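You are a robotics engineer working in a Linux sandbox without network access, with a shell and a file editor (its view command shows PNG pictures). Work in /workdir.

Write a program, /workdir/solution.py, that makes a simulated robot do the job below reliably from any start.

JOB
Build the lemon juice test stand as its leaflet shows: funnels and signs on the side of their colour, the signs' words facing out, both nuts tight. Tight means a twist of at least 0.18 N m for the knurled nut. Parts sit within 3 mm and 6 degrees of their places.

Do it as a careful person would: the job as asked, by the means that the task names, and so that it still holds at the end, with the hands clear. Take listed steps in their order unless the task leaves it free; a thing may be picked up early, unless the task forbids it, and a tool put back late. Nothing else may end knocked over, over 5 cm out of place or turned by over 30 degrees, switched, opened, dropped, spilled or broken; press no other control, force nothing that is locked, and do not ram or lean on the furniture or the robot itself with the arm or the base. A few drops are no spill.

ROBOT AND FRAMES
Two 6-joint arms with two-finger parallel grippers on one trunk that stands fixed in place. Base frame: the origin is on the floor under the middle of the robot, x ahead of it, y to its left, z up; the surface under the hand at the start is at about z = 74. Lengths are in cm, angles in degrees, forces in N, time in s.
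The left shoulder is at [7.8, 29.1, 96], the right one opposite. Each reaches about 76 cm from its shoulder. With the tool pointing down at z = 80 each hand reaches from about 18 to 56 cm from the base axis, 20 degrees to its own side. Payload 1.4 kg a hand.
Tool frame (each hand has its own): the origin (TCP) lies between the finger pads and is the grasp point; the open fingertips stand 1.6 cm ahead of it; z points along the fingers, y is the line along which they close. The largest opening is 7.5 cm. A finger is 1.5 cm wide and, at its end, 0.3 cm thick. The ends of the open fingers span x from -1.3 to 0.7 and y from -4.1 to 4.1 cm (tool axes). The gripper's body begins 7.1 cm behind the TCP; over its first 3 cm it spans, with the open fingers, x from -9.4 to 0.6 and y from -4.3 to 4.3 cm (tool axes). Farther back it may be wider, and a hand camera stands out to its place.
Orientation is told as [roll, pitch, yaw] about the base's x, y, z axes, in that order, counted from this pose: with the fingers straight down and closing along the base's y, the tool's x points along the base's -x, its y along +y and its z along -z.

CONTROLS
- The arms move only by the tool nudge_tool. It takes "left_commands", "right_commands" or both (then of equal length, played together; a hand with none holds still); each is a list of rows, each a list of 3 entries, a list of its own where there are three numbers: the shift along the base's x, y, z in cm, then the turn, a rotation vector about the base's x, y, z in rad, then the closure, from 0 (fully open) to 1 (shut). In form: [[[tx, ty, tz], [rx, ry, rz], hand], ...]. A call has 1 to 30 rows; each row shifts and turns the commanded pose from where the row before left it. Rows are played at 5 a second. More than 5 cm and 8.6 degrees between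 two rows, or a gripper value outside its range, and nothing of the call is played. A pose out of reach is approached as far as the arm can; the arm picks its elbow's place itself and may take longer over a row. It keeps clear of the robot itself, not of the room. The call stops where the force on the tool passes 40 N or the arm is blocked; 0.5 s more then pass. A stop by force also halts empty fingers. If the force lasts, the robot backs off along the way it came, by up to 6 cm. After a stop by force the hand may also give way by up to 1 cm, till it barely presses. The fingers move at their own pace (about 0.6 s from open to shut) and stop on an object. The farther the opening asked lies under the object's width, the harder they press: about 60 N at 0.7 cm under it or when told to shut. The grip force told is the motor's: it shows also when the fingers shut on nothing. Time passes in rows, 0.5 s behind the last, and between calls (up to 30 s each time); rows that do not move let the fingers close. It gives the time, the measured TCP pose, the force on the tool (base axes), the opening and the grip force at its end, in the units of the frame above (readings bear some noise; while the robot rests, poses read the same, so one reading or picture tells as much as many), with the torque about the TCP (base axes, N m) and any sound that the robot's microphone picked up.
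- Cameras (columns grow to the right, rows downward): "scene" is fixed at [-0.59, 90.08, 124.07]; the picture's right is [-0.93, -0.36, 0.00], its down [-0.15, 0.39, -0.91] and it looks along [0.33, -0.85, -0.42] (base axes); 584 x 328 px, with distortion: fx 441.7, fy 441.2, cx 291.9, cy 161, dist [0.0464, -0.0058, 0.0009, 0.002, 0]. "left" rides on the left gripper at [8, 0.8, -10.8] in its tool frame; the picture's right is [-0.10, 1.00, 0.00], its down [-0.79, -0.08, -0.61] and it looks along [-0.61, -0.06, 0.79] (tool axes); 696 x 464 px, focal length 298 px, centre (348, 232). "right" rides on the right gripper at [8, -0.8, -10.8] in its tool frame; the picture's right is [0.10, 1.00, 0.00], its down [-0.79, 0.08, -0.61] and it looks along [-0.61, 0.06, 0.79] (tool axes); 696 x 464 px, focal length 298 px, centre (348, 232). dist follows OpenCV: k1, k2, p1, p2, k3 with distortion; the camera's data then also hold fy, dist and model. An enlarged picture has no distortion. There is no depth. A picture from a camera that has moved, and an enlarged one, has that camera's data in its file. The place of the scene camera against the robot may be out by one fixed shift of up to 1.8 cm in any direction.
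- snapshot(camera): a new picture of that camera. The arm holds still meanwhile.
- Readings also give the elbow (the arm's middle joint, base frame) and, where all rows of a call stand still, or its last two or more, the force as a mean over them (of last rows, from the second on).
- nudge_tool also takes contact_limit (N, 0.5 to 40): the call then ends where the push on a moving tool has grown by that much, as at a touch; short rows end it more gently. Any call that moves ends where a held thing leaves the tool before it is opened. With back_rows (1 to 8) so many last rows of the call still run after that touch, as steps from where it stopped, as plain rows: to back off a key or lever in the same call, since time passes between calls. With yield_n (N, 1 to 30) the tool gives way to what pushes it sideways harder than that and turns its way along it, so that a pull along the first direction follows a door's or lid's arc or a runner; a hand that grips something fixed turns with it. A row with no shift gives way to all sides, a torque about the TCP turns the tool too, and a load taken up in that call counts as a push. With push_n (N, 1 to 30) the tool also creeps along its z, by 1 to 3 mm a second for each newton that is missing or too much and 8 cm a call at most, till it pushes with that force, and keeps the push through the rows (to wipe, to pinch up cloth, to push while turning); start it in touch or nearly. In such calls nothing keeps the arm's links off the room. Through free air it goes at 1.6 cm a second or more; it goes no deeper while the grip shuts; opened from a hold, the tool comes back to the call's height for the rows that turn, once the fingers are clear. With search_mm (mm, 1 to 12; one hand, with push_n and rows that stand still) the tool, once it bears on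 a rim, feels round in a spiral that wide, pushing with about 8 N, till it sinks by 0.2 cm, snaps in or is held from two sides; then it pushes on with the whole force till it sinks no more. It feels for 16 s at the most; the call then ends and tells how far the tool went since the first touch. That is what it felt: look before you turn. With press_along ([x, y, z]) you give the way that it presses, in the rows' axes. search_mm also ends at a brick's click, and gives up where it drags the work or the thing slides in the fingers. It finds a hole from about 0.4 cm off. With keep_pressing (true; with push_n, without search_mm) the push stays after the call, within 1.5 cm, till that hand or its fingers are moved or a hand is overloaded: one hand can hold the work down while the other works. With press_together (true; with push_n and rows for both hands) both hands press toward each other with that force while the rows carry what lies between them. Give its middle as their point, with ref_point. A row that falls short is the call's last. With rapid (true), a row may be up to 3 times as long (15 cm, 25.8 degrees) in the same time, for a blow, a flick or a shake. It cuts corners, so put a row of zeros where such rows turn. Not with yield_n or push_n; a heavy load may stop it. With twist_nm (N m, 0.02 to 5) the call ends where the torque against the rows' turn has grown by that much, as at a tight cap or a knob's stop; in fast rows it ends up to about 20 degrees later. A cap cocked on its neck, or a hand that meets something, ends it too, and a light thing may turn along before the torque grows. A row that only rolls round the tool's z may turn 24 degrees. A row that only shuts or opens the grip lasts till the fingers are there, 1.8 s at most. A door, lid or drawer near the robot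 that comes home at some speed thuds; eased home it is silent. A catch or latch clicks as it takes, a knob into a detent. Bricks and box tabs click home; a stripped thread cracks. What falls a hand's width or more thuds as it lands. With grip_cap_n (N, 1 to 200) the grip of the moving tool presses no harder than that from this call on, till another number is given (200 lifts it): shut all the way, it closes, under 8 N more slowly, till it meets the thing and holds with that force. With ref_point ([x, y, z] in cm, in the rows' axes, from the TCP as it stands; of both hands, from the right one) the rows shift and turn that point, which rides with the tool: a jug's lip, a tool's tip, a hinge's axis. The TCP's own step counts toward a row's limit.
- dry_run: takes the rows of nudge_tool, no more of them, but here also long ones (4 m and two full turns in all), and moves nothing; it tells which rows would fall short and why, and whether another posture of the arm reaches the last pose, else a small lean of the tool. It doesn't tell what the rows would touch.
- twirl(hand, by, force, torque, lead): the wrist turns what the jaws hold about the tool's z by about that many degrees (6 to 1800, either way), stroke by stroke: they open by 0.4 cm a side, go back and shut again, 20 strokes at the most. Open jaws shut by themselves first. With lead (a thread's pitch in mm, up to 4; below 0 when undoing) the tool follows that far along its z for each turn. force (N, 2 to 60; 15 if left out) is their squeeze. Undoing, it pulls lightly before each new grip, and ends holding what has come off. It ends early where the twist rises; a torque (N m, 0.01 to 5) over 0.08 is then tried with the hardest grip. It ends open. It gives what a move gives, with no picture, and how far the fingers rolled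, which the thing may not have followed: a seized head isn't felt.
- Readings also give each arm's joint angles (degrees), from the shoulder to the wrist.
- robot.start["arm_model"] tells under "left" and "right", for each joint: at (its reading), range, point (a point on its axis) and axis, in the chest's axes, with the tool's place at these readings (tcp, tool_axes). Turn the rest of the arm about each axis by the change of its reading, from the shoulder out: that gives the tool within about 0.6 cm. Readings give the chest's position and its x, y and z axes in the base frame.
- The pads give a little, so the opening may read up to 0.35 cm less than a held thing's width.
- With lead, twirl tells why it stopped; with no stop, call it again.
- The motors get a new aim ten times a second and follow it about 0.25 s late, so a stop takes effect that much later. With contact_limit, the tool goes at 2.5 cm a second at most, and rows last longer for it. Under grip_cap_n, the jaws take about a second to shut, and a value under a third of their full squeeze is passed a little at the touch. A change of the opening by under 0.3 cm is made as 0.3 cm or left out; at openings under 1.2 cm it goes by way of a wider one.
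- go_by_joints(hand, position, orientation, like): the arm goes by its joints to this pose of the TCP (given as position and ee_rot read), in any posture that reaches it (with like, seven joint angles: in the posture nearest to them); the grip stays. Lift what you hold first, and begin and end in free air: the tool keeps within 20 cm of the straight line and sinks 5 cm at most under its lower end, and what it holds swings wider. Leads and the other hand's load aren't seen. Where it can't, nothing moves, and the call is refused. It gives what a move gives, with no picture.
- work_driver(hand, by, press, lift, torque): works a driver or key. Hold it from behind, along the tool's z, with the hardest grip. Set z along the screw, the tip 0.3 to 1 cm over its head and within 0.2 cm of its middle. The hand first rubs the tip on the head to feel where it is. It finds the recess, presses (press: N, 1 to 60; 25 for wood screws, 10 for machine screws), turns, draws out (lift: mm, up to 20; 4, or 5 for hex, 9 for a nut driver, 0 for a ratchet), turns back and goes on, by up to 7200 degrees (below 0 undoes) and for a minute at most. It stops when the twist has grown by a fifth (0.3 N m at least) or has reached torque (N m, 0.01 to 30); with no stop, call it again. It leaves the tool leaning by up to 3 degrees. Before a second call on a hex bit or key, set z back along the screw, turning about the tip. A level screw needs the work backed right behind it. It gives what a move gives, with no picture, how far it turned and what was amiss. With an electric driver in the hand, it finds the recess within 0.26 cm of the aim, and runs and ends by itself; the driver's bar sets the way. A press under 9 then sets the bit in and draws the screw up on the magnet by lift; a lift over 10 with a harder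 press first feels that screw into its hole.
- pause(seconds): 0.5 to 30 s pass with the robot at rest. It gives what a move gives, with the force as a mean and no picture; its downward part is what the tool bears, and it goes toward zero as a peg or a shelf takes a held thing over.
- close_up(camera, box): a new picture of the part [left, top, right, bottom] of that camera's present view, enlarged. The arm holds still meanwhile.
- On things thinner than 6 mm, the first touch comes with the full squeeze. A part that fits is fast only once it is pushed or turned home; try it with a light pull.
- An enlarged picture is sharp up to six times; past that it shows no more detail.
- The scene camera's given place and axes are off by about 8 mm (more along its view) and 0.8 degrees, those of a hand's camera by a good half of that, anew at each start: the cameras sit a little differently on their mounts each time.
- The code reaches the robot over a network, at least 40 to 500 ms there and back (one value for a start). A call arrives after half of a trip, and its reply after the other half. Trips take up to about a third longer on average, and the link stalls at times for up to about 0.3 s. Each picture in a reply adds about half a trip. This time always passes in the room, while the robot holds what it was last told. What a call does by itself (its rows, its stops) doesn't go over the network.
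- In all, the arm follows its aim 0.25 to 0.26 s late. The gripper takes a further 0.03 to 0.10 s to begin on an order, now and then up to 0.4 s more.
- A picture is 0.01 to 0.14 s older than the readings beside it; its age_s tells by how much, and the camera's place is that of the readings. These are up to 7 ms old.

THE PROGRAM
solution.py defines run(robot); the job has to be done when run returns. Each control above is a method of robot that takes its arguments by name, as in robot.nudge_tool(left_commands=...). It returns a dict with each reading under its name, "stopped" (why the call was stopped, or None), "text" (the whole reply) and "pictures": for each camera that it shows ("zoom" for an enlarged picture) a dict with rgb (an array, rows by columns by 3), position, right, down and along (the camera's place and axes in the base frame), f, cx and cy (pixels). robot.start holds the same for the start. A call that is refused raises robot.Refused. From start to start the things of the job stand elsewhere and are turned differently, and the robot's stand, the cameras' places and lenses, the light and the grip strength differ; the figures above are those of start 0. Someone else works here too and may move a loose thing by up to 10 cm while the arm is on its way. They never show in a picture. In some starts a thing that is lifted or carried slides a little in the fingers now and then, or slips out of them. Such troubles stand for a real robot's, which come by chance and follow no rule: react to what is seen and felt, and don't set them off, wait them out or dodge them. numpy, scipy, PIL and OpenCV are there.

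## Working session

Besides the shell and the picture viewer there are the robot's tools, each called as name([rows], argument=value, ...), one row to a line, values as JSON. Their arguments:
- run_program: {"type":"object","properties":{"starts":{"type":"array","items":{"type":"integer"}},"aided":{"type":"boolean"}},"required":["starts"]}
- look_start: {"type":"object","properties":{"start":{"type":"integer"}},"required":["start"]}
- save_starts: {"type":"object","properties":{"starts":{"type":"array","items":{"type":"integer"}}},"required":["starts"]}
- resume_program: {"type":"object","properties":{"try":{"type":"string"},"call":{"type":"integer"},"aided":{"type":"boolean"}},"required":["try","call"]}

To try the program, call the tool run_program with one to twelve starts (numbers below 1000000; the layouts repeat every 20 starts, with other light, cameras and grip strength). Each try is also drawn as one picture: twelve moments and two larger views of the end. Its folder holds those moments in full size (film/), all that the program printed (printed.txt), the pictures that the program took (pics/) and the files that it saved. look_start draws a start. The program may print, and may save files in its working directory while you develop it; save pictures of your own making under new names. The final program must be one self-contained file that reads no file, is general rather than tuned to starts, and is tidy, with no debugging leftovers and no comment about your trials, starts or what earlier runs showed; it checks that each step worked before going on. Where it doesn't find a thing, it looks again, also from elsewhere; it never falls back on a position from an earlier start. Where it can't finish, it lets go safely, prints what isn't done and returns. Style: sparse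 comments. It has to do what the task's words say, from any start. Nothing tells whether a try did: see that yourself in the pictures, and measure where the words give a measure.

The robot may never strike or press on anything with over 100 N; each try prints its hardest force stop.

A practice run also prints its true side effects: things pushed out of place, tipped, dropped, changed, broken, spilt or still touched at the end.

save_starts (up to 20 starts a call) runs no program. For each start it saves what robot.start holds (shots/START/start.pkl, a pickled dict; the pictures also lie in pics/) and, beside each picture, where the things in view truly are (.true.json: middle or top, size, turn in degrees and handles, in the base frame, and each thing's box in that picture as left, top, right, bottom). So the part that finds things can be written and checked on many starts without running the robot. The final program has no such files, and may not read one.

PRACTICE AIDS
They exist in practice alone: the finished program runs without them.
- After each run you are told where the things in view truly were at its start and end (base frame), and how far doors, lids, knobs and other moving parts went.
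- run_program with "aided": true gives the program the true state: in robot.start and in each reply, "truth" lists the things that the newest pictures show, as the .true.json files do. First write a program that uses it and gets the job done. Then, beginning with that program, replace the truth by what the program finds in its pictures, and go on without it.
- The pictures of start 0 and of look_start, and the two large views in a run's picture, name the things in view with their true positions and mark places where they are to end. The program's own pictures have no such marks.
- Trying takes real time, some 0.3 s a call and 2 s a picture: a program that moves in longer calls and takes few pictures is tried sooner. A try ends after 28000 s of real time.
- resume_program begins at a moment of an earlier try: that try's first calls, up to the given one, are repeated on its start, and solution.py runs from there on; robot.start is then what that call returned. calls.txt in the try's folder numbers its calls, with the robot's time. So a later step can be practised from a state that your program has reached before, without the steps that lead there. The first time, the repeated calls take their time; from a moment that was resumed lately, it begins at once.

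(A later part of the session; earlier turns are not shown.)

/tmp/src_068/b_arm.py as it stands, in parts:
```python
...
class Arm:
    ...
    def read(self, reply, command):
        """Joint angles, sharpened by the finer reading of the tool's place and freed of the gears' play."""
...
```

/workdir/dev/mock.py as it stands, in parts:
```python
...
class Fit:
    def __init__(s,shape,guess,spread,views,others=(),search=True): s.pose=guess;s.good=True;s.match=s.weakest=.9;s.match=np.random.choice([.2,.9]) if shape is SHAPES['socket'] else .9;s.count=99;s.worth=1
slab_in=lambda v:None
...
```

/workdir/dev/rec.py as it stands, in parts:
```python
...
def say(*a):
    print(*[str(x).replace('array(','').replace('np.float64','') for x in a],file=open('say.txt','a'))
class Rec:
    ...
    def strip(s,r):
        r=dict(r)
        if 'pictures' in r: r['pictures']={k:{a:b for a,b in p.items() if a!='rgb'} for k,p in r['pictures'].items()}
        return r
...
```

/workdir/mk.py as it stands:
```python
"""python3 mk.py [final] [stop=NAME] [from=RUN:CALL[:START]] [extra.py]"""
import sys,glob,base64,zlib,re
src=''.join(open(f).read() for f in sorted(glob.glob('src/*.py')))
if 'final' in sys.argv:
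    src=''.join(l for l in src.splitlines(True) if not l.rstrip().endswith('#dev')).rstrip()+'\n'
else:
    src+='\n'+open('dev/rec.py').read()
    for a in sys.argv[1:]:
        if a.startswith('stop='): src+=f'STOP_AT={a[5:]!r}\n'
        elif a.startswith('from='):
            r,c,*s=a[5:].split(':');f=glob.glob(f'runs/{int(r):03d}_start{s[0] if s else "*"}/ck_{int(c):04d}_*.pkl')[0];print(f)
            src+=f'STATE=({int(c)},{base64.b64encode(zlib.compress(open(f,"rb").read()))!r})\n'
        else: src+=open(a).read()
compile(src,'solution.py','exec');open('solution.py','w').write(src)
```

```bash
cd /workdir && head -5 /tmp/t5.py | cut -c1-200; sed 's/s.pose=guess;s.good/s.pose=(shift(.15,.1)@guess if shape is SHAPES["bridge"] and np.ndim(spread)==2 and abs(spread[2,2]-.03)<.005 else guess);s.good/' dev/mock.py > /tmp/mock2.py; python3 mk.py && timeout 400 python3 /tmp/mock2.py 0 -v 2>&1 | grep -E -A6 "CENTRE|Traceback|layout" | tail -40
```

```text
exec(open('/workdir/dev/lab.py').read())
say=lambda *a:None
def setup(i):
    r=Fake();r.start=pickle.load(open(f'shots/{i}/start.pkl','rb'));room=Room(r);P=true_parts(i);P.sort(key=lambda p:p.kind!='slab');room.parts=P
    b=[p for p in P if p.colour=='blue' and p.kind=='sign'][0];P.append(Part('rack',b.pose@shift(-4.4,3.15,-1.4)))
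    CENTRE 1 0.9 0.9 99 [0.15 0.1 ] [0.15 0.1  0.   0.   0.   0.  ]
     trim 3 [-0.05 -0.01 -0.41 -0.15  0.84 -0.2 ]
    led [-0.    0.04  0.    0.41 -0.36  0.19]
    held cone 0.9 0.9 99 [-0.  0. -0. -0. -0. -0.] 
    base sieve 0.9 0.9 99 [0. 0. 0. 0. 0. 0.]
    CENTRE 2 0.9 0.9 99 [0.15 0.1 ] [0.15 0.1  0.   0.   0.   0.  ]
     trim 4 [-0.04  0.04 -0.42 -0.    0.81 -0.14]
    led [-0.01 -0.02  0.    0.26 -0.33  0.14]
    held cone 0.9 0.9 99 [-0.  0.  0. -0.  0.  0.] 
    base sieve 0.9 0.9 99 [0. 0. 0. 0. 0. 0.]
    see cone 0.9 0.9 99 [0. 0. 0. 0. 0. 0.]
    see cone 0.9 0.9 99 [0. 0. 0. 0. 0. 0.]
--
    CENTRE 0 0.9 0.9 99 [0.15 0.1 ] [0.15 0.1  0.   0.   0.   0.  ]
     trim 4 [-0.14 -0.23 -0.38 -0.75  1.11 -0.44]
    led [ 0.09  0.25  0.    0.98 -0.67  0.43]
    held cone 0.9 0.9 99 [-0.  0.  0. -0.  0. -0.] 
    base sieve 0.9 0.9 99 [0. 0. 0. 0. 0. 0.]
    CENTRE 1 0.9 0.9 99 [0.15 0.1 ] [0.15 0.1  0.   0.   0.   0.  ]
     trim 3 [-0.05 -0.01 -0.41 -0.15  0.84 -0.2 ]
    led [-0.    0.04  0.    0.41 -0.36  0.19]
    held cone 0.9 0.9 99 [ 0. -0.  0. -0.  0. -0.] 
    base sieve 0.9 0.9 99 [0. 0. 0. 0. 0. 0.]
    CENTRE 2 0.9 0.9 99 [0.15 0.1 ] [0.15 0.1  0.   0.   0.   0.  ]
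     trim 4 [-0.04  0.04 -0.42 -0.01  0.8  -0.14]
    led [-0.01 -0.02  0.    0.26 -0.32  0.14]
    held cone 0.9 0.9 99 [-0. -0.  0.  0. -0.  0.] 
    base sieve 0.9 0.9 99 [0. 0. 0. 0. 0. 0.]
    see cone 0.9 0.9 99 [0. 0. 0. 0. 0. 0.]
    see cone 0.9 0.9 99 [0. 0. 0. 0. 0. 0.]
--
Traceback (most recent call last):
  File "/tmp/mock2.py", line 55, in <module>
    try: look_ahead(room);build(room)
                          ~~~~~^^^^^^
  File "/workdir/src/k_job.py", line 246, in build
    fill(room, seat)
    ~~~~^^^^^^^^^^^^
--
layout 0 sim 1804 calls 1467 cpu 18
```

```bash
cd /workdir && timeout 400 python3 /tmp/mock2.py 0 2>&1 | tail -8; timeout 300 python3 dev/mock.py 0 2>&1 | tail -2
```

```text
1101.7000000000046 784 cone [('seat', 'right', 21, [43.99, -1.3 ]))]
1118.0000000000045 789 cone [('seat', 'right', 21, [43.99, -1.3 ]))]
1132.1000000000045 794 cone [('seat', 'right', 21, [43.99, -1.3 ]))]
1146.8000000000043 799 cone [('seat', 'right', 21, [43.99, -1.3 ]))]
1202.200000000003 847 cone [('pick', 'left', 14, [24.96, 25.97])), ('seat', 'left', 14, [45.97,  8.91]))]
1218.400000000003 856 cone [('seat', 'left', 14, [45.97,  8.91]))]
1230.400000000003 860 cone [('seat', 'left', 14, [45.97,  8.91]))]
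layout 0 sim 1297 calls 915 cpu 17
1212.600000000004 837 cone [('seat', 'left', 14, [45.97,  8.91]))]
layout 0 sim 1258 calls 867 cpu 15
```

run_program(starts=[176,177,178,179,180,181,182,183,186,187,191,251], aided=true)

```text
start 176: the program ran to its end; ended at 1771 s after 890 calls; force stops 0; side effects: none; picture: runs/069_start176/film.png
truly, at the start (base frame, cm): marble slab middle [49.2, 11.6, 75.1], turned -87.0 degrees; funnel bridge middle [32.5, 11.2, 74.6], turned -88.0 degrees; square post middle [50.5, 40.8, 81.4], turned -91.0 degrees; test glass middle [22.4, 17.8, 77.8], turned 78.0 degrees; blue sign middle [44.6, 32.8, 77.7], turned -91.0 degrees; blue funnel middle [57.2, -27.9, 76.7], turned 72.0 degrees; pip sieve middle [34.6, -16.1, 75.6], turned 25.0 degrees; reamer cone middle [22.7, 3.8, 76.7], turned 164.0 degrees; square post middle [50.4, 33.6, 81.4], turned -91.0 degrees; test glass middle [37.7, 37.9, 77.8], turned 58.0 degrees; red sign middle [44.7, 41.6, 77.7], turned -91.0 degrees; red funnel middle [51.1, -12.1, 76.7], turned -99.0 degrees; pip sieve middle [34.7, -30.5, 75.6], turned 97.0 degrees; reamer cone middle [24.2, -19.1, 76.7], turned 15.0 degrees; knurled nut middle [28.9, 51.6, 74.8], turned -150.0 degrees; knurled nut middle [56.4, 40.4, 74.8], turned -71.0 degrees
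truly, at the end (base frame, cm): marble slab middle [49.2, 11.6, 75.1], turned -87.0 degrees; funnel bridge middle [50.2, 11.7, 87.0], turned -87.0 degrees; square post middle [49.6, 24.1, 81.6], turned -89.0 degrees; test glass middle [50.4, 6.5, 79.3], turned 173.0 degrees; blue sign middle [44.6, 22.1, 77.5], turned -87.0 degrees; blue funnel middle [49.0, 16.8, 87.9], turned -86.0 degrees; pip sieve middle [50.6, 6.4, 91.2], turned 93.0 degrees; reamer cone middle [50.7, 6.4, 92.7], turned 93.0 degrees; square post middle [50.9, -0.8, 81.6], turned -88.0 degrees; test glass middle [49.9, 16.9, 79.3], turned 16.0 degrees; red sign middle [45.6, 0.6, 77.5], turned -88.0 degrees; red funnel middle [49.6, 6.4, 87.9], turned -88.0 degrees; pip sieve middle [50.1, 16.8, 91.2], turned -177.0 degrees; reamer cone middle [50.0, 16.8, 92.7], turned 93.0 degrees; knurled nut middle [49.6, 24.1, 88.4], turned 32.0 degrees; knurled nut middle [50.9, -0.8, 88.4], turned -68.0 degrees
The stand is built.

start 177: the program ran to its end; ended at 1771 s after 953 calls; force stops 0; side effects: none; picture: runs/069_start177/film.png
truly, at the start (base frame, cm): marble slab middle [51.7, -1.5, 75.1], turned -95.0 degrees; funnel bridge middle [33.4, -1.1, 74.6], turned 76.0 degrees; square post middle [53.3, 29.4, 81.4], turned -94.0 degrees; test glass middle [57.8, 41.5, 77.8], turned 97.0 degrees; blue sign middle [46.9, 21.8, 77.7], turned -94.0 degrees; blue funnel middle [57.2, -36.8, 76.7], turned -97.0 degrees; pip sieve middle [40.0, -26.0, 75.6], turned -72.0 degrees; reamer cone middle [29.6, -21.2, 76.7], turned -116.0 degrees; square post middle [52.8, 22.2, 81.4], turned -94.0 degrees; test glass middle [30.6, 31.3, 77.8], turned -173.0 degrees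; red sign middle [47.6, 30.6, 77.7], turned -94.0 degrees; red funnel middle [55.6, -23.9, 76.7], turned -106.0 degrees; pip sieve middle [41.4, -43.9, 75.6], turned -159.0 degrees; reamer cone middle [55.2, -48.5, 76.7], turned 119.0 degrees; knurled nut middle [41.0, 17.3, 74.8], turned 141.0 degrees; knurled nut middle [63.9, 39.2, 74.8], turned 81.0 degrees
truly, at the end (base frame, cm): marble slab middle [51.7, -1.5, 75.1], turned -95.0 degrees; funnel bridge middle [52.7, -1.7, 87.0], turned 85.0 degrees; square post middle [53.8, 10.9, 81.6], turned -97.0 degrees; test glass middle [53.1, 3.6, 79.3], turned 62.0 degrees; blue sign middle [48.5, 9.5, 77.5], turned -95.0 degrees; blue funnel middle [52.3, 3.6, 87.9], turned -94.0 degrees; pip sieve middle [52.2, -6.8, 91.2], turned -96.0 degrees; reamer cone middle [52.3, -6.7, 92.7], turned -96.0 degrees; square post middle [51.7, -14.1, 81.6], turned 174.0 degrees; test glass middle [52.3, -6.9, 79.3], turned -163.0 degrees; red sign middle [46.7, -12.0, 77.5], turned -95.0 degrees; red funnel middle [51.4, -6.8, 87.9], turned -94.0 degrees; pip sieve middle [53.2, 3.6, 91.2], turned 175.0 degrees; reamer cone middle [53.2, 3.6, 92.7], turned 175.0 degrees; knurled nut middle [51.7, -14.1, 88.4], turned -42.0 degrees; knurled nut middle [53.8, 10.9, 88.4], turned 16.0 degrees
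The stand is built.

start 178: the program ran to its end; ended at 1764 s after 839 calls; force stops 0; side effects: none; picture: runs/069_start178/film.png
truly, at the start (base frame, cm): marble slab middle [48.4, 1.6, 75.1], turned -91.0 degrees; funnel bridge middle [33.3, 3.9, 74.6], turned -97.0 degrees; square post middle [52.6, 32.9, 81.4], turned -93.0 degrees; test glass middle [28.0, 22.7, 77.8], turned 75.0 degrees; blue sign middle [46.3, 25.3, 77.7], turned -93.0 degrees; blue funnel middle [64.9, -39.6, 76.7], turned -104.0 degrees; pip sieve middle [38.1, -22.4, 75.6], turned -90.0 degrees; reamer cone middle [46.0, -31.5, 76.7], turned 104.0 degrees; square post middle [52.2, 25.7, 81.4], turned -93.0 degrees; test glass middle [38.7, 22.8, 77.8], turned -106.0 degrees; red sign middle [46.9, 34.1, 77.7], turned -93.0 degrees; red funnel middle [52.2, -19.4, 76.7], turned -89.0 degrees; pip sieve middle [41.3, -41.0, 75.6], turned 98.0 degrees; reamer cone middle [27.9, -15.6, 76.7], turned -140.0 degrees; knurled nut middle [29.9, 43.2, 74.8], turned 101.0 degrees; knurled nut middle [33.8, 33.2, 74.8], turned -10.0 degrees
truly, at the end (base frame, cm): marble slab middle [48.4, 1.6, 75.1], turned -91.0 degrees; funnel bridge middle [49.4, 1.6, 87.0], turned -91.0 degrees; square post middle [49.6, 14.0, 81.6], turned -93.0 degrees; test glass middle [49.4, 6.8, 79.3], turned 90.0 degrees; blue sign middle [44.4, 12.4, 77.5], turned -91.0 degrees; blue funnel middle [48.6, 6.8, 87.9], turned -90.0 degrees; pip sieve middle [49.3, -3.6, 91.2], turned -91.0 degrees; reamer cone middle [49.6, 7.0, 92.7], turned 179.0 degrees; square post middle [49.2, -10.9, 81.6], turned -93.0 degrees; test glass middle [49.3, -3.6, 79.3], turned -136.0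 degrees; red sign middle [44.0, -9.1, 77.5], turned -91.0 degrees; red funnel middle [48.5, -3.6, 87.9], turned -90.0 degrees; pip sieve middle [49.6, 6.9, 91.2], turned 89.0 degrees; reamer cone middle [49.3, -3.6, 92.7], turned 179.0 degrees; knurled nut middle [49.6, 14.0, 88.4], turned 130.0 degrees; knurled nut middle [49.2, -10.9, 88.4], turned -87.0 degrees
The stand is built.

start 179: the program ran to its end; ended at 2246 s after 1012 calls; force stops 0; side effects: none; picture: runs/069_start179/film.png
truly, at the start (base frame, cm): marble slab middle [54.9, 7.7, 75.1], turned -85.0 degrees; funnel bridge middle [43.1, 7.7, 74.6], turned -91.0 degrees; square post middle [61.0, 39.3, 81.4], turned -111.0 degrees; test glass middle [72.7, 42.4, 77.8], turned -79.0 degrees; blue sign middle [52.7, 33.9, 77.7], turned -111.0 degrees; blue funnel middle [64.9, -34.3, 76.7], turned 176.0 degrees; pip sieve middle [49.3, -15.6, 75.6], turned -96.0 degrees; reamer cone middle [38.4, -33.7, 76.7], turned 50.0 degrees; square post middle [58.4, 32.6, 81.4], turned -111.0 degrees; test glass middle [42.9, 43.0, 77.8], turned 63.0 degrees; red sign middle [55.9, 42.1, 77.7], turned -111.0 degrees; red funnel middle [61.6, -15.7, 76.7], turned -90.0 degrees; pip sieve middle [49.4, -31.5, 75.6], turned -80.0 degrees; reamer cone middle [36.3, -11.2, 76.7], turned 170.0 degrees; knurled nut middle [34.9, 4.0, 74.8], turned 48.0 degrees; knurled nut middle [34.0, 33.6, 74.8], turned -13.0 degrees
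truly, at the end (base frame, cm): marble slab middle [54.9, 7.7, 75.1], turned -85.0 degrees; funnel bridge middle [55.9, 7.8, 87.0], turned -85.0 degrees; square post middle [54.8, 20.1, 81.6], turned -86.0 degrees; test glass middle [55.5, 13.0, 79.3], turned -106.0 degrees; blue sign middle [49.9, 18.1, 77.5], turned -85.0 degrees; blue funnel middle [54.6, 12.8, 87.9], turned -87.0 degrees; pip sieve middle [56.3, 2.5, 91.2], turned -86.0 degrees; reamer cone middle [55.5, 12.8, 92.7], turned 95.0 degrees; square post middle [57.0, -4.6, 81.6], turned -177.0 degrees; test glass middle [56.4, 2.5, 79.3], turned 21.0 degrees; red sign middle [51.6, -3.4, 77.5], turned -86.0 degrees; red funnel middle [55.4, 2.5, 87.9], turned -84.0 degrees; pip sieve middle [55.5, 12.8, 91.2], turned 5.0 degrees; reamer cone middle [56.3, 2.5, 92.7], turned -176.0 degrees; knurled nut middle [57.0, -4.6, 88.4], turned 4.0 degrees; knurled nut middle [54.8, 20.1, 88.4], turned 69.0 degrees
The stand is built.

start 180: the program ran to its end; ended at 1732 s after 861 calls; force stops 0; side effects: none; picture: runs/069_start180/film.png
truly, at the start (base frame, cm): marble slab middle [44.0, 4.0, 75.1], turned -101.0 degrees; funnel bridge middle [30.9, 4.5, 74.6], turned -90.0 degrees; square post middle [52.0, 36.6, 81.4], turned -79.0 degrees; test glass middle [27.8, 44.2, 77.8], turned -43.0 degrees; blue sign middle [47.8, 27.7, 77.7], turned -79.0 degrees; blue funnel middle [66.7, -37.2, 76.7], turned -74.0 degrees; pip sieve middle [36.3, -21.1, 75.6], turned 177.0 degrees; reamer cone middle [21.5, 0.7, 76.7], turned 163.0 degrees; square post middle [53.3, 29.5, 81.4], turned -79.0 degrees; test glass middle [27.2, 35.1, 77.8], turned 159.0 degrees; red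 sign middle [46.1, 36.3, 77.7], turned -79.0 degrees; red funnel middle [53.4, -21.8, 76.7], turned -118.0 degrees; pip sieve middle [30.1, -34.3, 75.6], turned -23.0 degrees; reamer cone middle [40.6, -33.1, 76.7], turned -130.0 degrees; knurled nut middle [35.6, 23.3, 74.8], turned -103.0 degrees; knurled nut middle [23.8, 7.9, 74.8], turned 1.0 degrees
truly, at the end (base frame, cm): marble slab middle [44.0, 4.0, 75.1], turned -101.0 degrees; funnel bridge middle [45.0, 3.8, 87.0], turned -101.0 degrees; square post middle [47.3, 16.0, 81.6], turned -103.0 degrees; test glass middle [45.9, 8.9, 79.3], turned -99.0 degrees; blue sign middle [41.9, 15.3, 77.5], turned -101.0 degrees; blue funnel middle [45.0, 9.2, 87.9], turned -102.0 degrees; pip sieve middle [44.1, -1.3, 91.2], turned -101.0 degrees; reamer cone middle [44.0, -1.3, 92.7], turned 79.0 degrees; square post middle [42.7, -8.5, 81.6], turned -103.0 degrees; test glass middle [43.9, -1.3, 79.3], turned 113.0 degrees; red sign middle [37.9, -5.8, 77.5], turned -101.0 degrees; red funnel middle [43.1, -1.1, 87.9], turned -102.0 degrees; pip sieve middle [45.9, 9.1, 91.2], turned -11.0 degrees; reamer cone middle [45.9, 9.1, 92.7], turned -101.0 degrees; knurled nut middle [47.3, 16.0, 88.4], turned -108.0 degrees; knurled nut middle [42.7, -8.5, 88.4], turned -10.0 degrees
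The stand is built.

start 181: the program ran to its end; ended at 1860 s after 881 calls; force stops 0; side effects: none; picture: runs/069_start181/film.png
truly, at the start (base frame, cm): marble slab middle [44.3, -4.1, 75.1], turned -87.0 degrees; funnel bridge middle [28.2, -7.0, 74.6], turned -89.0 degrees; square post middle [49.5, 25.7, 81.4], turned -102.0 degrees; test glass middle [56.4, -1.3, 77.8], turned 109.0 degrees; blue sign middle [42.1, 19.1, 77.7], turned -102.0 degrees; blue funnel middle [55.5, -44.3, 76.7], turned 89.0 degrees; pip sieve middle [38.8, -25.3, 75.6], turned -91.0 degrees; reamer cone middle [25.4, -30.7, 76.7], turned -48.0 degrees; square post middle [47.9, 18.7, 81.4], turned -102.0 degrees; test glass middle [48.9, 37.4, 77.8], turned -65.0 degrees; red sign middle [44.0, 27.7, 77.7], turned -102.0 degrees; red funnel middle [50.8, -26.5, 76.7], turned 85.0 degrees; pip sieve middle [41.3, -38.9, 75.6], turned -85.0 degrees; reamer cone middle [28.9, -43.0, 76.7], turned -43.0 degrees; knurled nut middle [55.3, 7.1, 74.8], turned 172.0 degrees; knurled nut middle [33.4, 12.8, 74.8], turned 47.0 degrees
truly, at the end (base frame, cm): marble slab middle [44.3, -4.1, 75.1], turned -87.0 degrees; funnel bridge middle [45.3, -4.1, 87.0], turned -87.0 degrees; square post middle [44.6, 8.4, 81.6], turned -89.0 degrees; test glass middle [45.7, -9.2, 79.3], turned 97.0 degrees; blue sign middle [39.5, 6.4, 77.5], turned -87.0 degrees; blue funnel middle [44.0, 0.9, 87.9], turned -86.0 degrees; pip sieve middle [45.6, -9.2, 91.2], turned -86.0 degrees; reamer cone middle [45.6, -9.2, 92.7], turned -86.0 degrees; square post middle [46.0, -16.5, 81.6], turned -178.0 degrees; test glass middle [45.0, 1.2, 79.3], turned -123.0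 degrees; red sign middle [40.8, -15.1, 77.5], turned -87.0 degrees; red funnel middle [44.6, -9.4, 87.9], turned -87.0 degrees; pip sieve middle [44.8, 0.9, 91.2], turned -86.0 degrees; reamer cone middle [44.9, 1.0, 92.7], turned 94.0 degrees; knurled nut middle [46.0, -16.5, 88.4], turned -127.0 degrees; knurled nut middle [44.6, 8.4, 88.4], turned 9.0 degrees
truly, parts that move: right fridge door turns from 0 (shut) to 100 (open) degrees: 0 at the start, 0 to 0 on the way, 0 at the end
The stand is built.

start 182: the program ran to its end; ended at 2044 s after 907 calls; force stops 0; side effects: none; picture: runs/069_start182/film.png
truly, at the start (base frame, cm): marble slab middle [47.9, 8.8, 75.1], turned -94.0 degrees; funnel bridge middle [32.6, 8.6, 74.6], turned -101.0 degrees; square post middle [49.1, 39.5, 81.4], turned -84.0 degrees; test glass middle [22.8, 22.5, 77.8], turned 170.0 degrees; blue sign middle [44.2, 31.0, 77.7], turned -84.0 degrees; blue funnel middle [63.2, -26.7, 76.7], turned 7.0 degrees; pip sieve middle [39.8, -14.0, 75.6], turned -93.0 degrees; reamer cone middle [29.8, -19.7, 76.7], turned 104.0 degrees; square post middle [49.9, 32.4, 81.4], turned -84.0 degrees; test glass middle [59.0, 50.7, 77.8], turned 119.0 degrees; red sign middle [43.2, 39.7, 77.7], turned -84.0 degrees; red funnel middle [51.6, -12.6, 76.7], turned -93.0 degrees; pip sieve middle [40.3, -30.5, 75.6], turned 64.0 degrees; reamer cone middle [26.3, -28.1, 76.7], turned -52.0 degrees; knurled nut middle [22.8, 14.8, 74.8], turned -20.0 degrees; knurled nut middle [30.6, 26.9, 74.8], turned -155.0 degrees
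truly, at the end (base frame, cm): marble slab middle [47.9, 8.8, 75.1], turned -94.0 degrees; funnel bridge middle [48.8, 8.7, 87.0], turned -94.0 degrees; square post middle [49.8, 21.1, 81.6], turned -95.0 degrees; test glass middle [48.6, 3.5, 79.3], turned -121.0 degrees; blue sign middle [44.5, 19.8, 77.5], turned -94.0 degrees; blue funnel middle [48.3, 13.9, 87.9], turned -94.0 degrees; pip sieve middle [48.6, 3.6, 91.2], turned -94.0 degrees; reamer cone middle [48.6, 3.5, 92.7], turned 176.0 degrees; square post middle [48.1, -3.7, 81.6], turned -96.0 degrees; test glass middle [49.2, 13.9, 79.3], turned 85.0 degrees; red sign middle [43.0, -1.7, 77.5], turned -94.0 degrees; red funnel middle [47.7, 3.6, 87.9], turned -94.0 degrees; pip sieve middle [49.3, 13.9, 91.2], turned 176.0 degrees; reamer cone middle [49.3, 13.9, 92.7], turned -4.0 degrees; knurled nut middle [48.1, -3.7, 88.4], turned -60.0 degrees; knurled nut middle [49.8, 21.1, 88.4], turned 71.0 degrees
The stand is built.

start 183: the program ran to its end; ended at 2097 s after 988 calls; force stops 0; side effects: none; picture: runs/069_start183/film.png
truly, at the start (base frame, cm): marble slab middle [58.3, -2.9, 75.1], turned -76.0 degrees; funnel bridge middle [38.9, -14.5, 74.6], turned -91.0 degrees; square post middle [62.1, 32.5, 81.4], turned -74.0 degrees; test glass middle [36.4, 6.2, 77.8], turned 34.0 degrees; blue sign middle [58.7, 23.2, 77.7], turned -74.0 degrees; blue funnel middle [63.3, -38.7, 76.7], turned -70.0 degrees; pip sieve middle [48.3, -27.5, 75.6], turned -89.0 degrees; reamer cone middle [38.7, -35.2, 76.7], turned -153.0 degrees; square post middle [64.1, 25.5, 81.4], turned -74.0 degrees; test glass middle [43.0, 16.4, 77.8], turned 123.0 degrees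; red sign middle [56.3, 31.7, 77.7], turned -74.0 degrees; red funnel middle [60.0, -25.2, 76.7], turned -87.0 degrees; pip sieve middle [49.4, -47.3, 75.6], turned 26.0 degrees; reamer cone middle [35.6, -44.3, 76.7], turned 27.0 degrees; knurled nut middle [46.4, 27.3, 74.8], turned 107.0 degrees; knurled nut middle [36.8, 34.8, 74.8], turned -94.0 degrees
truly, at the end (base frame, cm): marble slab middle [58.3, -2.9, 75.1], turned -76.0 degrees; funnel bridge middle [59.2, -2.6, 87.0], turned -75.0 degrees; square post middle [56.2, 9.5, 81.6], turned -78.0 degrees; test glass middle [60.6, -7.6, 79.3], turned -12.0 degrees; blue sign middle [51.6, 6.6, 77.5], turned -76.0 degrees; blue funnel middle [57.1, 2.3, 87.9], turned -75.0 degrees; pip sieve middle [60.7, -7.5, 91.2], turned -75.0 degrees; reamer cone middle [60.7, -7.5, 92.7], turned -75.0 degrees; square post middle [62.4, -14.8, 81.6], turned -168.0 degrees; test glass middle [58.0, 2.4, 79.3], turned 121.0 degrees; red sign middle [56.9, -14.4, 77.5], turned -76.0 degrees; red funnel middle [59.7, -7.8, 87.9], turned -74.0 degrees; pip sieve middle [58.1, 2.5, 91.2], turned 104.0 degrees; reamer cone middle [58.1, 2.5, 92.7], turned 105.0 degrees; knurled nut middle [62.4, -14.8, 88.4], turned 26.0 degrees; knurled nut middle [56.2, 9.5, 88.4], turned -154.0 degrees
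The stand is built.

start 186: the program ran to its end; ended at 2811 s after 1107 calls; force stops 0; side effects: none; picture: runs/069_start186/film.png
truly, at the start (base frame, cm): marble slab middle [47.3, -4.6, 75.1], turned -95.0 degrees; funnel bridge middle [32.9, -5.1, 74.6], turned -99.0 degrees; square post middle [55.6, 24.4, 81.4], turned -103.0 degrees; test glass middle [23.8, 6.8, 77.8], turned 177.0 degrees; blue sign middle [48.1, 17.9, 77.7], turned -103.0 degrees; blue funnel middle [51.6, -39.6, 76.7], turned -171.0 degrees; pip sieve middle [34.2, -29.4, 75.6], turned -32.0 degrees; reamer cone middle [22.3, -10.5, 76.7], turned 155.0 degrees; square post middle [54.0, 17.4, 81.4], turned -103.0 degrees; test glass middle [31.9, 26.6, 77.8], turned -8.0 degrees; red sign middle [50.1, 26.5, 77.7], turned -103.0 degrees; red funnel middle [51.5, -27.2, 76.7], turned -93.0 degrees; pip sieve middle [28.2, -47.7, 75.6], turned -142.0 degrees; reamer cone middle [40.0, -40.9, 76.7], turned 64.0 degrees; knurled nut middle [38.0, 17.3, 74.8], turned -160.0 degrees; knurled nut middle [28.3, 18.2, 74.8], turned 131.0 degrees
truly, at the end (base frame, cm): marble slab middle [47.3, -4.6, 75.1], turned -95.0 degrees; funnel bridge middle [48.3, -4.6, 87.0], turned -95.0 degrees; square post middle [49.4, 7.8, 81.6], turned -97.0 degrees; test glass middle [47.8, -9.9, 79.3], turned 142.0 degrees; blue sign middle [44.1, 6.5, 77.5], turned -95.0 degrees; blue funnel middle [47.9, 0.7, 87.9], turned -96.0 degrees; pip sieve middle [48.0, -9.8, 91.2], turned -4.0 degrees; reamer cone middle [48.1, -9.8, 92.7], turned 177.0 degrees; square post middle [47.3, -17.1, 81.6], turned 173.0 degrees; test glass middle [48.7, 0.6, 79.3], turned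 -28.0 degrees; red sign middle [42.3, -15.0, 77.5], turned -95.0 degrees; red funnel middle [47.0, -9.7, 87.9], turned -95.0 degrees; pip sieve middle [48.9, 0.6, 91.2], turned -5.0 degrees; reamer cone middle [48.9, 0.7, 92.7], turned 85.0 degrees; knurled nut middle [47.3, -17.1, 88.4], turned 27.0 degrees; knurled nut middle [49.4, 7.8, 88.4], turned -176.0 degrees
The stand is built.

start 187: the program ran to its end; ended at 2537 s after 1245 calls; force stops 0; side effects: none; picture: runs/069_start187/film.png
truly, at the start (base frame, cm): marble slab middle [54.9, 2.7, 75.1], turned -75.0 degrees; funnel bridge middle [36.5, 1.5, 74.6], turned -91.0 degrees; square post middle [60.2, 32.2, 81.4], turned -94.0 degrees; test glass middle [32.3, 22.5, 77.8], turned -73.0 degrees; blue sign middle [53.9, 24.7, 77.7], turned -94.0 degrees; blue funnel middle [75.3, -34.0, 76.7], turned -168.0 degrees; pip sieve middle [39.6, -19.6, 75.6], turned 176.0 degrees; reamer cone middle [25.8, -27.3, 76.7], turned 147.0 degrees; square post middle [59.8, 25.1, 81.4], turned -94.0 degrees; test glass middle [42.4, 34.1, 77.8], turned -138.0 degrees; red sign middle [54.5, 33.4, 77.7], turned -94.0 degrees; red funnel middle [55.6, -21.5, 76.7], turned 173.0 degrees; pip sieve middle [51.0, -34.0, 75.6], turned 165.0 degrees; reamer cone middle [36.8, -44.2, 76.7], turned -48.0 degrees; knurled nut middle [43.3, 43.3, 74.8], turned -138.0 degrees; knurled nut middle [26.7, 12.0, 74.8], turned -108.0 degrees
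truly, at the end (base frame, cm): marble slab middle [54.9, 2.7, 75.1], turned -75.0 degrees; funnel bridge middle [55.8, 3.0, 87.0], turned -75.0 degrees; square post middle [52.6, 15.0, 81.6], turned -78.0 degrees; test glass middle [57.2, -2.1, 79.3], turned -57.0 degrees; blue sign middle [48.1, 12.1, 77.5], turned -75.0 degrees; blue funnel middle [53.5, 7.8, 87.9], turned -77.0 degrees; pip sieve middle [57.1, -2.0, 91.2], turned -165.0 degrees; reamer cone middle [57.0, -2.0, 92.7], turned -165.0 degrees; square post middle [59.1, -9.1, 81.6], turned -167.0 degrees; test glass middle [54.5, 8.0, 79.3], turned -166.0 degrees; red sign middle [53.6, -8.9, 77.5], turned -75.0 degrees; red funnel middle [56.2, -2.2, 87.9], turned -74.0 degrees; pip sieve middle [54.5, 8.0, 91.2], turned -75.0 degrees; reamer cone middle [54.5, 8.0, 92.7], turned 15.0 degrees; knurled nut middle [52.6, 15.0, 88.4], turned 153.0 degrees; knurled nut middle [59.1, -9.1, 88.4], turned -178.0 degrees
The stand is built.

start 191: the program ran to its end; ended at 2699 s after 1155 calls; force stops 0; side effects: none; picture: runs/069_start191/film.png
truly, at the start (base frame, cm): marble slab middle [58.0, -1.2, 75.1], turned 80.0 degrees; funnel bridge middle [41.0, 0.0, 74.6], turned -95.0 degrees; square post middle [61.7, 33.3, 81.4], turned -93.0 degrees; test glass middle [30.5, -6.9, 77.8], turned -15.0 degrees; blue sign middle [55.5, 25.6, 77.7], turned -93.0 degrees; blue funnel middle [71.3, -45.9, 76.7], turned 121.0 degrees; pip sieve middle [50.5, -24.3, 75.6], turned -109.0 degrees; reamer cone middle [31.7, -15.3, 76.7], turned -78.0 degrees; square post middle [61.3, 26.1, 81.4], turned -93.0 degrees; test glass middle [76.3, 28.4, 77.8], turned -35.0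 degrees; red sign middle [55.9, 34.4, 77.7], turned -93.0 degrees; red funnel middle [65.0, -30.8, 76.7], turned 86.0 degrees; pip sieve middle [45.6, -47.4, 75.6], turned 3.0 degrees; reamer cone middle [37.8, -30.0, 76.7], turned 153.0 degrees; knurled nut middle [41.1, 17.7, 74.8], turned -1.0 degrees; knurled nut middle [39.2, 35.1, 74.8], turned 98.0 degrees
truly, at the end (base frame, cm): marble slab middle [58.0, -1.2, 75.1], turned 80.0 degrees; funnel bridge middle [57.0, -1.1, 87.0], turned -99.0 degrees; square post middle [54.8, -13.3, 81.6], turned -102.0 degrees; test glass middle [57.8, 4.1, 79.3], turned 22.0 degrees; blue sign middle [60.3, -12.6, 77.5], turned 80.0 degrees; blue funnel middle [57.0, -6.4, 87.9], turned 79.0 degrees; pip sieve middle [57.9, 4.0, 91.2], turned -11.0 degrees; reamer cone middle [57.9, 4.0, 92.7], turned -11.0 degrees; square post middle [59.1, 11.3, 81.6], turned -102.0 degrees; test glass middle [56.0, -6.2, 79.3], turned -43.0 degrees; red sign middle [63.7, 8.8, 77.5], turned 80.0 degrees; red funnel middle [58.8, 3.9, 87.9], turned 83.0 degrees; pip sieve middle [56.1, -6.2, 91.2], turned -9.0 degrees; reamer cone middle [56.1, -6.1, 92.7], turned 170.0 degrees; knurled nut middle [59.1, 11.3, 88.4], turned -25.0 degrees; knurled nut middle [54.8, -13.3, 88.4], turned -24.0 degrees
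The stand is built.

start 251: the program ran to its end; ended at 2309 s after 1066 calls; force stops 0; side effects: none; picture: runs/069_start251/film.png
truly, at the start (base frame, cm): marble slab middle [58.0, -1.2, 75.1], turned 80.0 degrees; funnel bridge middle [41.0, 0.0, 74.6], turned -95.0 degrees; square post middle [61.7, 33.3, 81.4], turned -93.0 degrees; test glass middle [30.5, -6.9, 77.8], turned -15.0 degrees; blue sign middle [55.5, 25.6, 77.7], turned -93.0 degrees; blue funnel middle [71.3, -45.9, 76.7], turned 121.0 degrees; pip sieve middle [50.5, -24.3, 75.6], turned -109.0 degrees; reamer cone middle [31.7, -15.3, 76.7], turned -78.0 degrees; square post middle [61.3, 26.1, 81.4], turned -93.0 degrees; test glass middle [76.3, 28.4, 77.8], turned -35.0 degrees; red sign middle [55.9, 34.4, 77.7], turned -93.0 degrees; red funnel middle [65.0, -30.8, 76.7], turned 86.0 degrees; pip sieve middle [45.6, -47.4, 75.6], turned 3.0 degrees; reamer cone middle [37.8, -30.0, 76.7], turned 153.0 degrees; knurled nut middle [41.1, 17.7, 74.8], turned -1.0 degrees; knurled nut middle [39.2, 35.1, 74.8], turned 98.0 degrees
truly, at the end (base frame, cm): marble slab middle [58.0, -1.2, 75.1], turned 80.0 degrees; funnel bridge middle [57.0, -1.0, 87.0], turned -100.0 degrees; square post middle [54.8, -13.4, 81.6], turned -102.0 degrees; test glass middle [57.8, 4.2, 79.3], turned 22.0 degrees; blue sign middle [60.3, -12.6, 77.5], turned 80.0 degrees; blue funnel middle [57.1, -6.3, 87.9], turned 76.0 degrees; pip sieve middle [58.0, 4.1, 91.2], turned -9.0 degrees; reamer cone middle [58.1, 4.0, 92.7], turned -9.0 degrees; square post middle [59.1, 11.3, 81.6], turned -102.0 degrees; test glass middle [56.1, -6.2, 79.3], turned -73.0 degrees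; red sign middle [64.0, 8.7, 77.5], turned 80.0 degrees; red funnel middle [58.9, 3.9, 87.9], turned 81.0 degrees; pip sieve middle [56.3, -6.0, 91.2], turned -10.0 degrees; reamer cone middle [56.3, -6.0, 92.7], turned 170.0 degrees; knurled nut middle [59.1, 11.4, 88.4], turned -19.0 degrees; knurled nut middle [54.8, -13.4, 88.4], turned 6.0 degrees
The stand is built.
```

```bash
cd /workdir; python3 dev/q3.py 069 | sed 's/sieve1[^|]*| sieve-1[^|]*| //'; cat > dev/q4.py <<'EOF'
import re,glob,sys,ast,numpy as np
for d in sorted(glob.glob(f'runs/{int(sys.argv[1]):03d}_start*')):
    L=open(d+'/say.txt').read().split('\n');print(d)
    for i,l in enumerate(L):
        if 'CENTRE' in l:
            T=ast.literal_eval(L[i+1].split('TRUE')[1].strip()) if 'TRUE' in L[i+1] else []
            b=[t for t in T if 'bridge' in t[0]];S=[t for t in T if 'sieve' in t[0] and abs(t[1][2]-91.2)<.5];o=''
            if b:
                c,a=np.array(b[0][1][:2]),np.radians(b[0][2])
                for s in S:
                    o+=str(min((c+k*5.2*np.array([np.cos(a),np.sin(a)])-s[1][:2] for k in(-1,1)),key=np.linalg.norm).round(2))
            print('  ',l.strip().split('] [')[0],'] true',o)
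        if l.startswith('    led') or l.startswith('CK') and 'cone' in l: print('      ',l.strip())
EOF
python3 dev/q4.py 69
```

```text
069_start176 B [0.  0.5] cone1 F+0.6,-0.3 S+1.3,-0.6 C+2.3,-0.6 | cone-1 F+0.0,+0.2 S+1.7,-0.5 C+0.7,-0.5
069_start177 B [ 0.  -1.1] cone1 F+0.8,-1.0 S-0.4,-0.3 C+0.6,+0.7 | cone-1 F+0.8,-0.6 S+0.5,+0.1 C+0.5,+0.1
069_start178 B [0.  0.2] cone1 F+1.2,+0.2 S+0.9,+0.2 C-0.1,+0.2 | cone-1 F+0.4,+0.2 S+1.1,+1.2 C+1.1,+2.2
069_start179 B [0.  0.1] cone1 F-0.2,-0.1 S-0.5,-1.1 C-0.5,-1.1 | cone-1 F+0.9,-1.2 S+0.6,-1.7 C+0.6,-1.7
069_start180 B [ 0.2 -0.1] cone1 F+0.2,+0.0 S+1.1,-0.0 C+0.1,-0.0 | cone-1 F-0.6,+0.9 S-0.7,+1.9 C-0.7,+1.9
069_start181 B [ 0.  -0.5] cone1 F+0.6,-1.1 S+0.3,+0.4 C+0.3,+0.4 | cone-1 F-1.0,-1.8 S-2.3,-2.5 C-1.3,-1.5
069_start182 B [-1.  -0.3] cone1 F+0.9,-0.1 S+0.7,+0.6 C+0.7,-0.4 | cone-1 F-0.3,-0.8 S+0.4,-0.2 C+0.4,-0.2
069_start183 B [-0.7  0.6] cone1 F+0.7,+1.6 S+1.7,+2.0 C+2.7,+2.0 | cone-1 F-0.1,+1.5 S+0.9,+1.1 C+0.9,+1.1
069_start186 B [0.  0.9] cone1 F+0.8,+0.9 S+1.6,+0.7 C+1.6,+0.7 | cone-1 F+0.8,+1.1 S+1.5,+1.1 C+1.5,+2.1
069_start187 B [-0.7  0.4] sieve-1 F-0.2,+1.4 S+0.8,+1.2 | cone1 F-1.2,+1.2 S-1.1,+0.6 C-2.1,+0.6 | cone-1 F-1.1,+0.3 S-0.2,+0.2 C-0.2,+0.2
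069_start191 B [-0.2 -0.7] cone1 F-0.4,-0.8 S-0.2,-0.9 C+0.8,-0.9 | cone-1 F-0.3,-0.8 S-0.1,-0.5 C-0.1,+0.5
069_start251 B [-0.2  0.3] cone1 F+0.6,-0.5 S+0.8,+0.1 C+1.8,-0.9 | cone-1 F+0.9,+0.7 S+1.9,+1.5 C+1.9,+1.5
('funn', 'F') 25 [1.08 2.23]
('siev', 'F') 25 [1.19 2.03]
('siev', 'S') 25 [ 2.25 10.88]
('cone', 'F') 24 [1.05 2.06]
('cone', 'S') 24 [1.33 3.34]
('cone', 'C') 24 [1.4 3.4]
('siev', 'C') 7 [2.23 3.51]
('funn', 'S') 8 [10.81 13.35]
runs/069_start176
   CENTRE 0 0.83 0.59 63 [-0.16 -0.04 ] true [-0.23  0.01][-0.17  0.09]
       led [ 0.14  0.01  0.09  0.44 -0.04  0.01]
   CENTRE 1 0.79 0.55 70 [-0.14 -0.1  ] true [-0.13  0.01][-0.17  0.09]
       led [ 0.03 -0.01 -0.05 -0.21  0.29 -0.03]
   CENTRE 2 0.77 0.56 72 [-0.11  0.02 ] true [-0.23  0.11][-0.17  0.09]
       CK 842 cone1 1671.2 1619 136
   CENTRE 0 0.87 0.79 74 [ 0.15 -0.01 ] true [-0.23  0.11][ 0.03 -0.01]
       led [ 0.01  0.03  0.12 -0.3  -0.92  0.23]
   CENTRE 1 0.88 0.8 76 [-0.03 -0.03 ] true [-0.23  0.11][-0.17  0.09]
       CK 883 cone-1 1750.6 1700 140
runs/069_start177
   CENTRE 0 0.8 0.6 63 [ 0.05 -0.11 ] true [ 0.05 -0.08][-0.15  0.08]
       CK 890 cone1 1666.3 1529 115
   CENTRE 0 0.88 0.82 36 [0.11 0.13 ] true [ 0.05 -0.08][0.15 0.08]
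       led [-0.04  0.02  0.02  0.53 -0.43  0.23]
   CENTRE 1 0.88 0.78 35 [0.14 0.04 ] true [ 0.05 -0.08][ 0.15 -0.02]
       led [ 0.07  0.01  0.07  0.17 -0.43 -0.24]
   CENTRE 2 0.88 0.76 34 [-0.02  0.02 ] true [ 0.05 -0.08][-0.05 -0.12]
       CK 946 cone-1 1752.2 1618 119
runs/069_start178
   CENTRE 0 0.84 0.79 74 [-0.    0.02 ] true [-0.09  0.  ][-0.21 -0.  ]
       CK 797 cone1 1656.9 1422 90
   CENTRE 0 0.96 0.97 6 [-0.12  0.   ] true [-0.09  0.  ][-0.11 -0.1 ]
       CK 831 cone-1 1734.1 1480 94
runs/069_start179
   CENTRE 0 0.88 0.76 34 [-0.12 -0.11 ] true [-0.15  0.02][-0.15  0.08]
       led [-0.03 -0.01  0.1  -0.59  0.06 -0.38]
   CENTRE 1 0.79 0.56 40 [ 0.05 -0.03 ] true [-0.05  0.12][-0.15  0.08]
       CK 945 cone1 2092.1 1907 266
   CENTRE 0 0.86 0.78 89 [-0.08  0.07 ] true [-0.05  0.12][-0.05  0.18]
       CK 1005 cone-1 2224.0 1988 271
runs/069_start180
   CENTRE 0 0.73 0.64 50 [ 0.03 -0.16 ] true [ 0.01 -0.2 ][ 0.09 -0.1 ]
       led [ 0.01 -0.    0.01 -0.35 -0.57 -0.17]
   CENTRE 1 0.73 0.62 52 [ 0.03 -0.13 ] true [ 0.01 -0.1 ][ 0.09 -0.1 ]
       led [-0.03  0.02 -0.03 -0.58 -0.25 -0.11]
   CENTRE 2 0.75 0.63 53 [-0.05  0.05 ] true [-0.19 -0.  ][-0.01 -0.1 ]
       CK 824 cone1 1643.2 1526 137
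   CENTRE 0 0.84 0.78 30 [ 0.13 -0.02 ] true [-0.09 -0.  ][ 0.09 -0.2 ]
       CK 853 cone-1 1703.0 1577 140
runs/069_start181
   CENTRE 0 0.77 0.63 75 [0.23 0.14 ] true [0.17 0.11][0.13 0.19]
       led [-0.01 -0.03  0.5   0.64 -1.12  0.01]
   CENTRE 1 0.78 0.65 73 [0.19 0.08 ] true [0.17 0.01][0.13 0.19]
       led [-0.04  0.03  0.13  0.19 -0.62  0.03]
   CENTRE 2 0.78 0.66 72 [ 0.07 -0.   ] true [-0.03  0.01][0.13 0.19]
       CK 832 cone1 1755.1 1629 143
   CENTRE 0 0.29 0.28 6 [-0.  0. ] true [0.07 0.01][0.23 0.19]
       CK 874 cone-1 1838.7 1699 146
runs/069_start182
   CENTRE 0 0.95 0.92 76 [-0.13  0.09 ] true [-0.16  0.01][0.06 0.09]
       led [-0.03 -0.01 -0.06  0.26  0.18 -0.19]
   CENTRE 1 0.95 0.93 75 [-0.11  0.01 ] true [-0.16 -0.09][0.06 0.09]
       CK 850 cone1 1917.5 1669 135
   CENTRE 0 0.85 0.6 61 [-0.07  0.14 ] true [-0.16 -0.09][-0.04  0.09]
       led [ 0.04 -0.01  0.    0.16 -0.07  0.16]
   CENTRE 1 0.82 0.59 67 [-0.12  0.09 ] true [-0.16 -0.09][-0.14  0.09]
       led [-0.01 -0.02 -0.    0.01  0.31  0.01]
   CENTRE 2 0.79 0.57 71 [-0.08  0.04 ] true [-0.06 -0.09][-0.04 -0.01]
       CK 900 cone-1 2019.8 1764 140
runs/069_start183
   CENTRE 0 0.81 0.63 92 [-0.15 -0.05 ] true [-0.15 -0.02][-0.25 -0.08]
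       led [ 0.02  0.05 -0.01  0.32 -0.08  0.14]
   CENTRE 1 0.82 0.72 105 [-0.09 -0.11 ] true [-0.15 -0.22][-0.25 -0.18]
       led [-0.02  0.01  0.02 -0.53  0.04  0.2 ]
   CENTRE 2 0.83 0.64 104 [-0.1  -0.04 ] true [-0.15 -0.12][-0.25 -0.18]
       CK 944 cone1 2002.5 1773 164
   CENTRE 0 0.83 0.43 82 [-0.07 -0.08 ] true [-0.15 -0.12][-0.15 -0.18]
       CK 981 cone-1 2073.5 1825 167
runs/069_start186
   CENTRE 0 0.74 0.63 80 [-0.16 -0.02 ] true [-0.15 -0.08][-0.15 -0.02]
       led [0.   0.06 0.08 0.02 0.27 0.05]
   CENTRE 1 0.82 0.71 75 [-0.11 -0.01 ] true [-0.25  0.02][-0.15 -0.02]
       CK 1057 cone1 2689.3 2215 300
   CENTRE 0 0.86 0.79 55 [-0.14 -0.03 ] true [-0.15  0.02][-0.15 -0.02]
       led [ 0.07  0.03  0.02  0.55 -0.04  0.03]
   CENTRE 1 0.89 0.84 54 [-0.09 -0.03 ] true [-0.25  0.02][-0.15 -0.02]
       CK 1100 cone-1 2787.0 2291 304
runs/069_start187
   CENTRE 0 0.91 0.88 33 [-0.05 -0.17 ] true [ 0.05 -0.22][-0.15 -0.08]
       led [-0.04  0.02  0.26 -0.61 -0.2  -0.37]
   CENTRE 1 0.88 0.79 32 [ 0.05 -0.14 ] true [-0.05 -0.12][-0.25 -0.08]
       led [-0.14  0.11  0.1  -0.54  0.15  0.15]
   CENTRE 2 0.87 0.77 33 [ 0.13 -0.08 ] true [ 0.05 -0.12][-0.25 -0.08]
       led [ 0.01  0.01  0.03 -0.31 -0.53  0.05]
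       CK 1185 cone1 2408.9 2004 149
   CENTRE 0 0.73 0.35 79 [0.18 0.05 ] true [-0.05 -0.02][0.15 0.12]
       led [-0.02 -0.    0.04  0.05 -0.61 -0.08]
   CENTRE 1 0.78 0.38 72 [0.16 0.01 ] true [ 0.05 -0.02][0.15 0.02]
       led [-0.04  0.04  0.19  0.11 -0.53 -0.22]
   CENTRE 2 0.83 0.36 64 [0.01 0.07 ] true [ 0.05 -0.02][-0.05  0.02]
       CK 1237 cone-1 2509.1 2079 153
runs/069_start191
   CENTRE 0 0.87 0.81 94 [ 0.13 -0.11 ] true [ 0.01 -0.06][-0.21  0.06]
       led [ 0.03  0.03 -0.04 -0.44 -0.59 -0.15]
   CENTRE 1 0.8 0.7 106 [-0.16  0.02 ] true [-0.19  0.04][-0.21  0.06]
       led [ 0.06 -0.04 -0.01 -0.07  0.36 -0.07]
   CENTRE 2 0.82 0.78 102 [-0.06  0.04 ] true [-0.09  0.14][-0.11  0.06]
       CK 1106 cone1 2579.4 2158 225
   CENTRE 0 0.76 0.55 120 [0.12 0.11 ] true [-0.09  0.04][0.09 0.06]
       led [-0.04  0.05  0.12  0.16 -0.33  0.07]
   CENTRE 1 0.79 0.61 117 [ 0.05 -0.03 ] true [-0.09  0.04][ 0.09 -0.04]
       CK 1147 cone-1 2668.4 2231 229
runs/069_start251
   CENTRE 0 0.92 0.85 97 [-0.16  0.06 ] true [-0.1   0.12][-0.2  -0.12]
       led [-0.04 -0.04 -0.14 -0.09  0.08 -0.08]
   CENTRE 1 0.88 0.81 102 [-0.08  0.04 ] true [-0.1   0.12][-0.2  -0.12]
       CK 1025 cone1 2211.9 1970 244
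   CENTRE 0 0.89 0.85 100 [-0.05 -0.1  ] true [-0.1   0.02][-0.2  -0.12]
       CK 1058 cone-1 2280.2 2014 247
```

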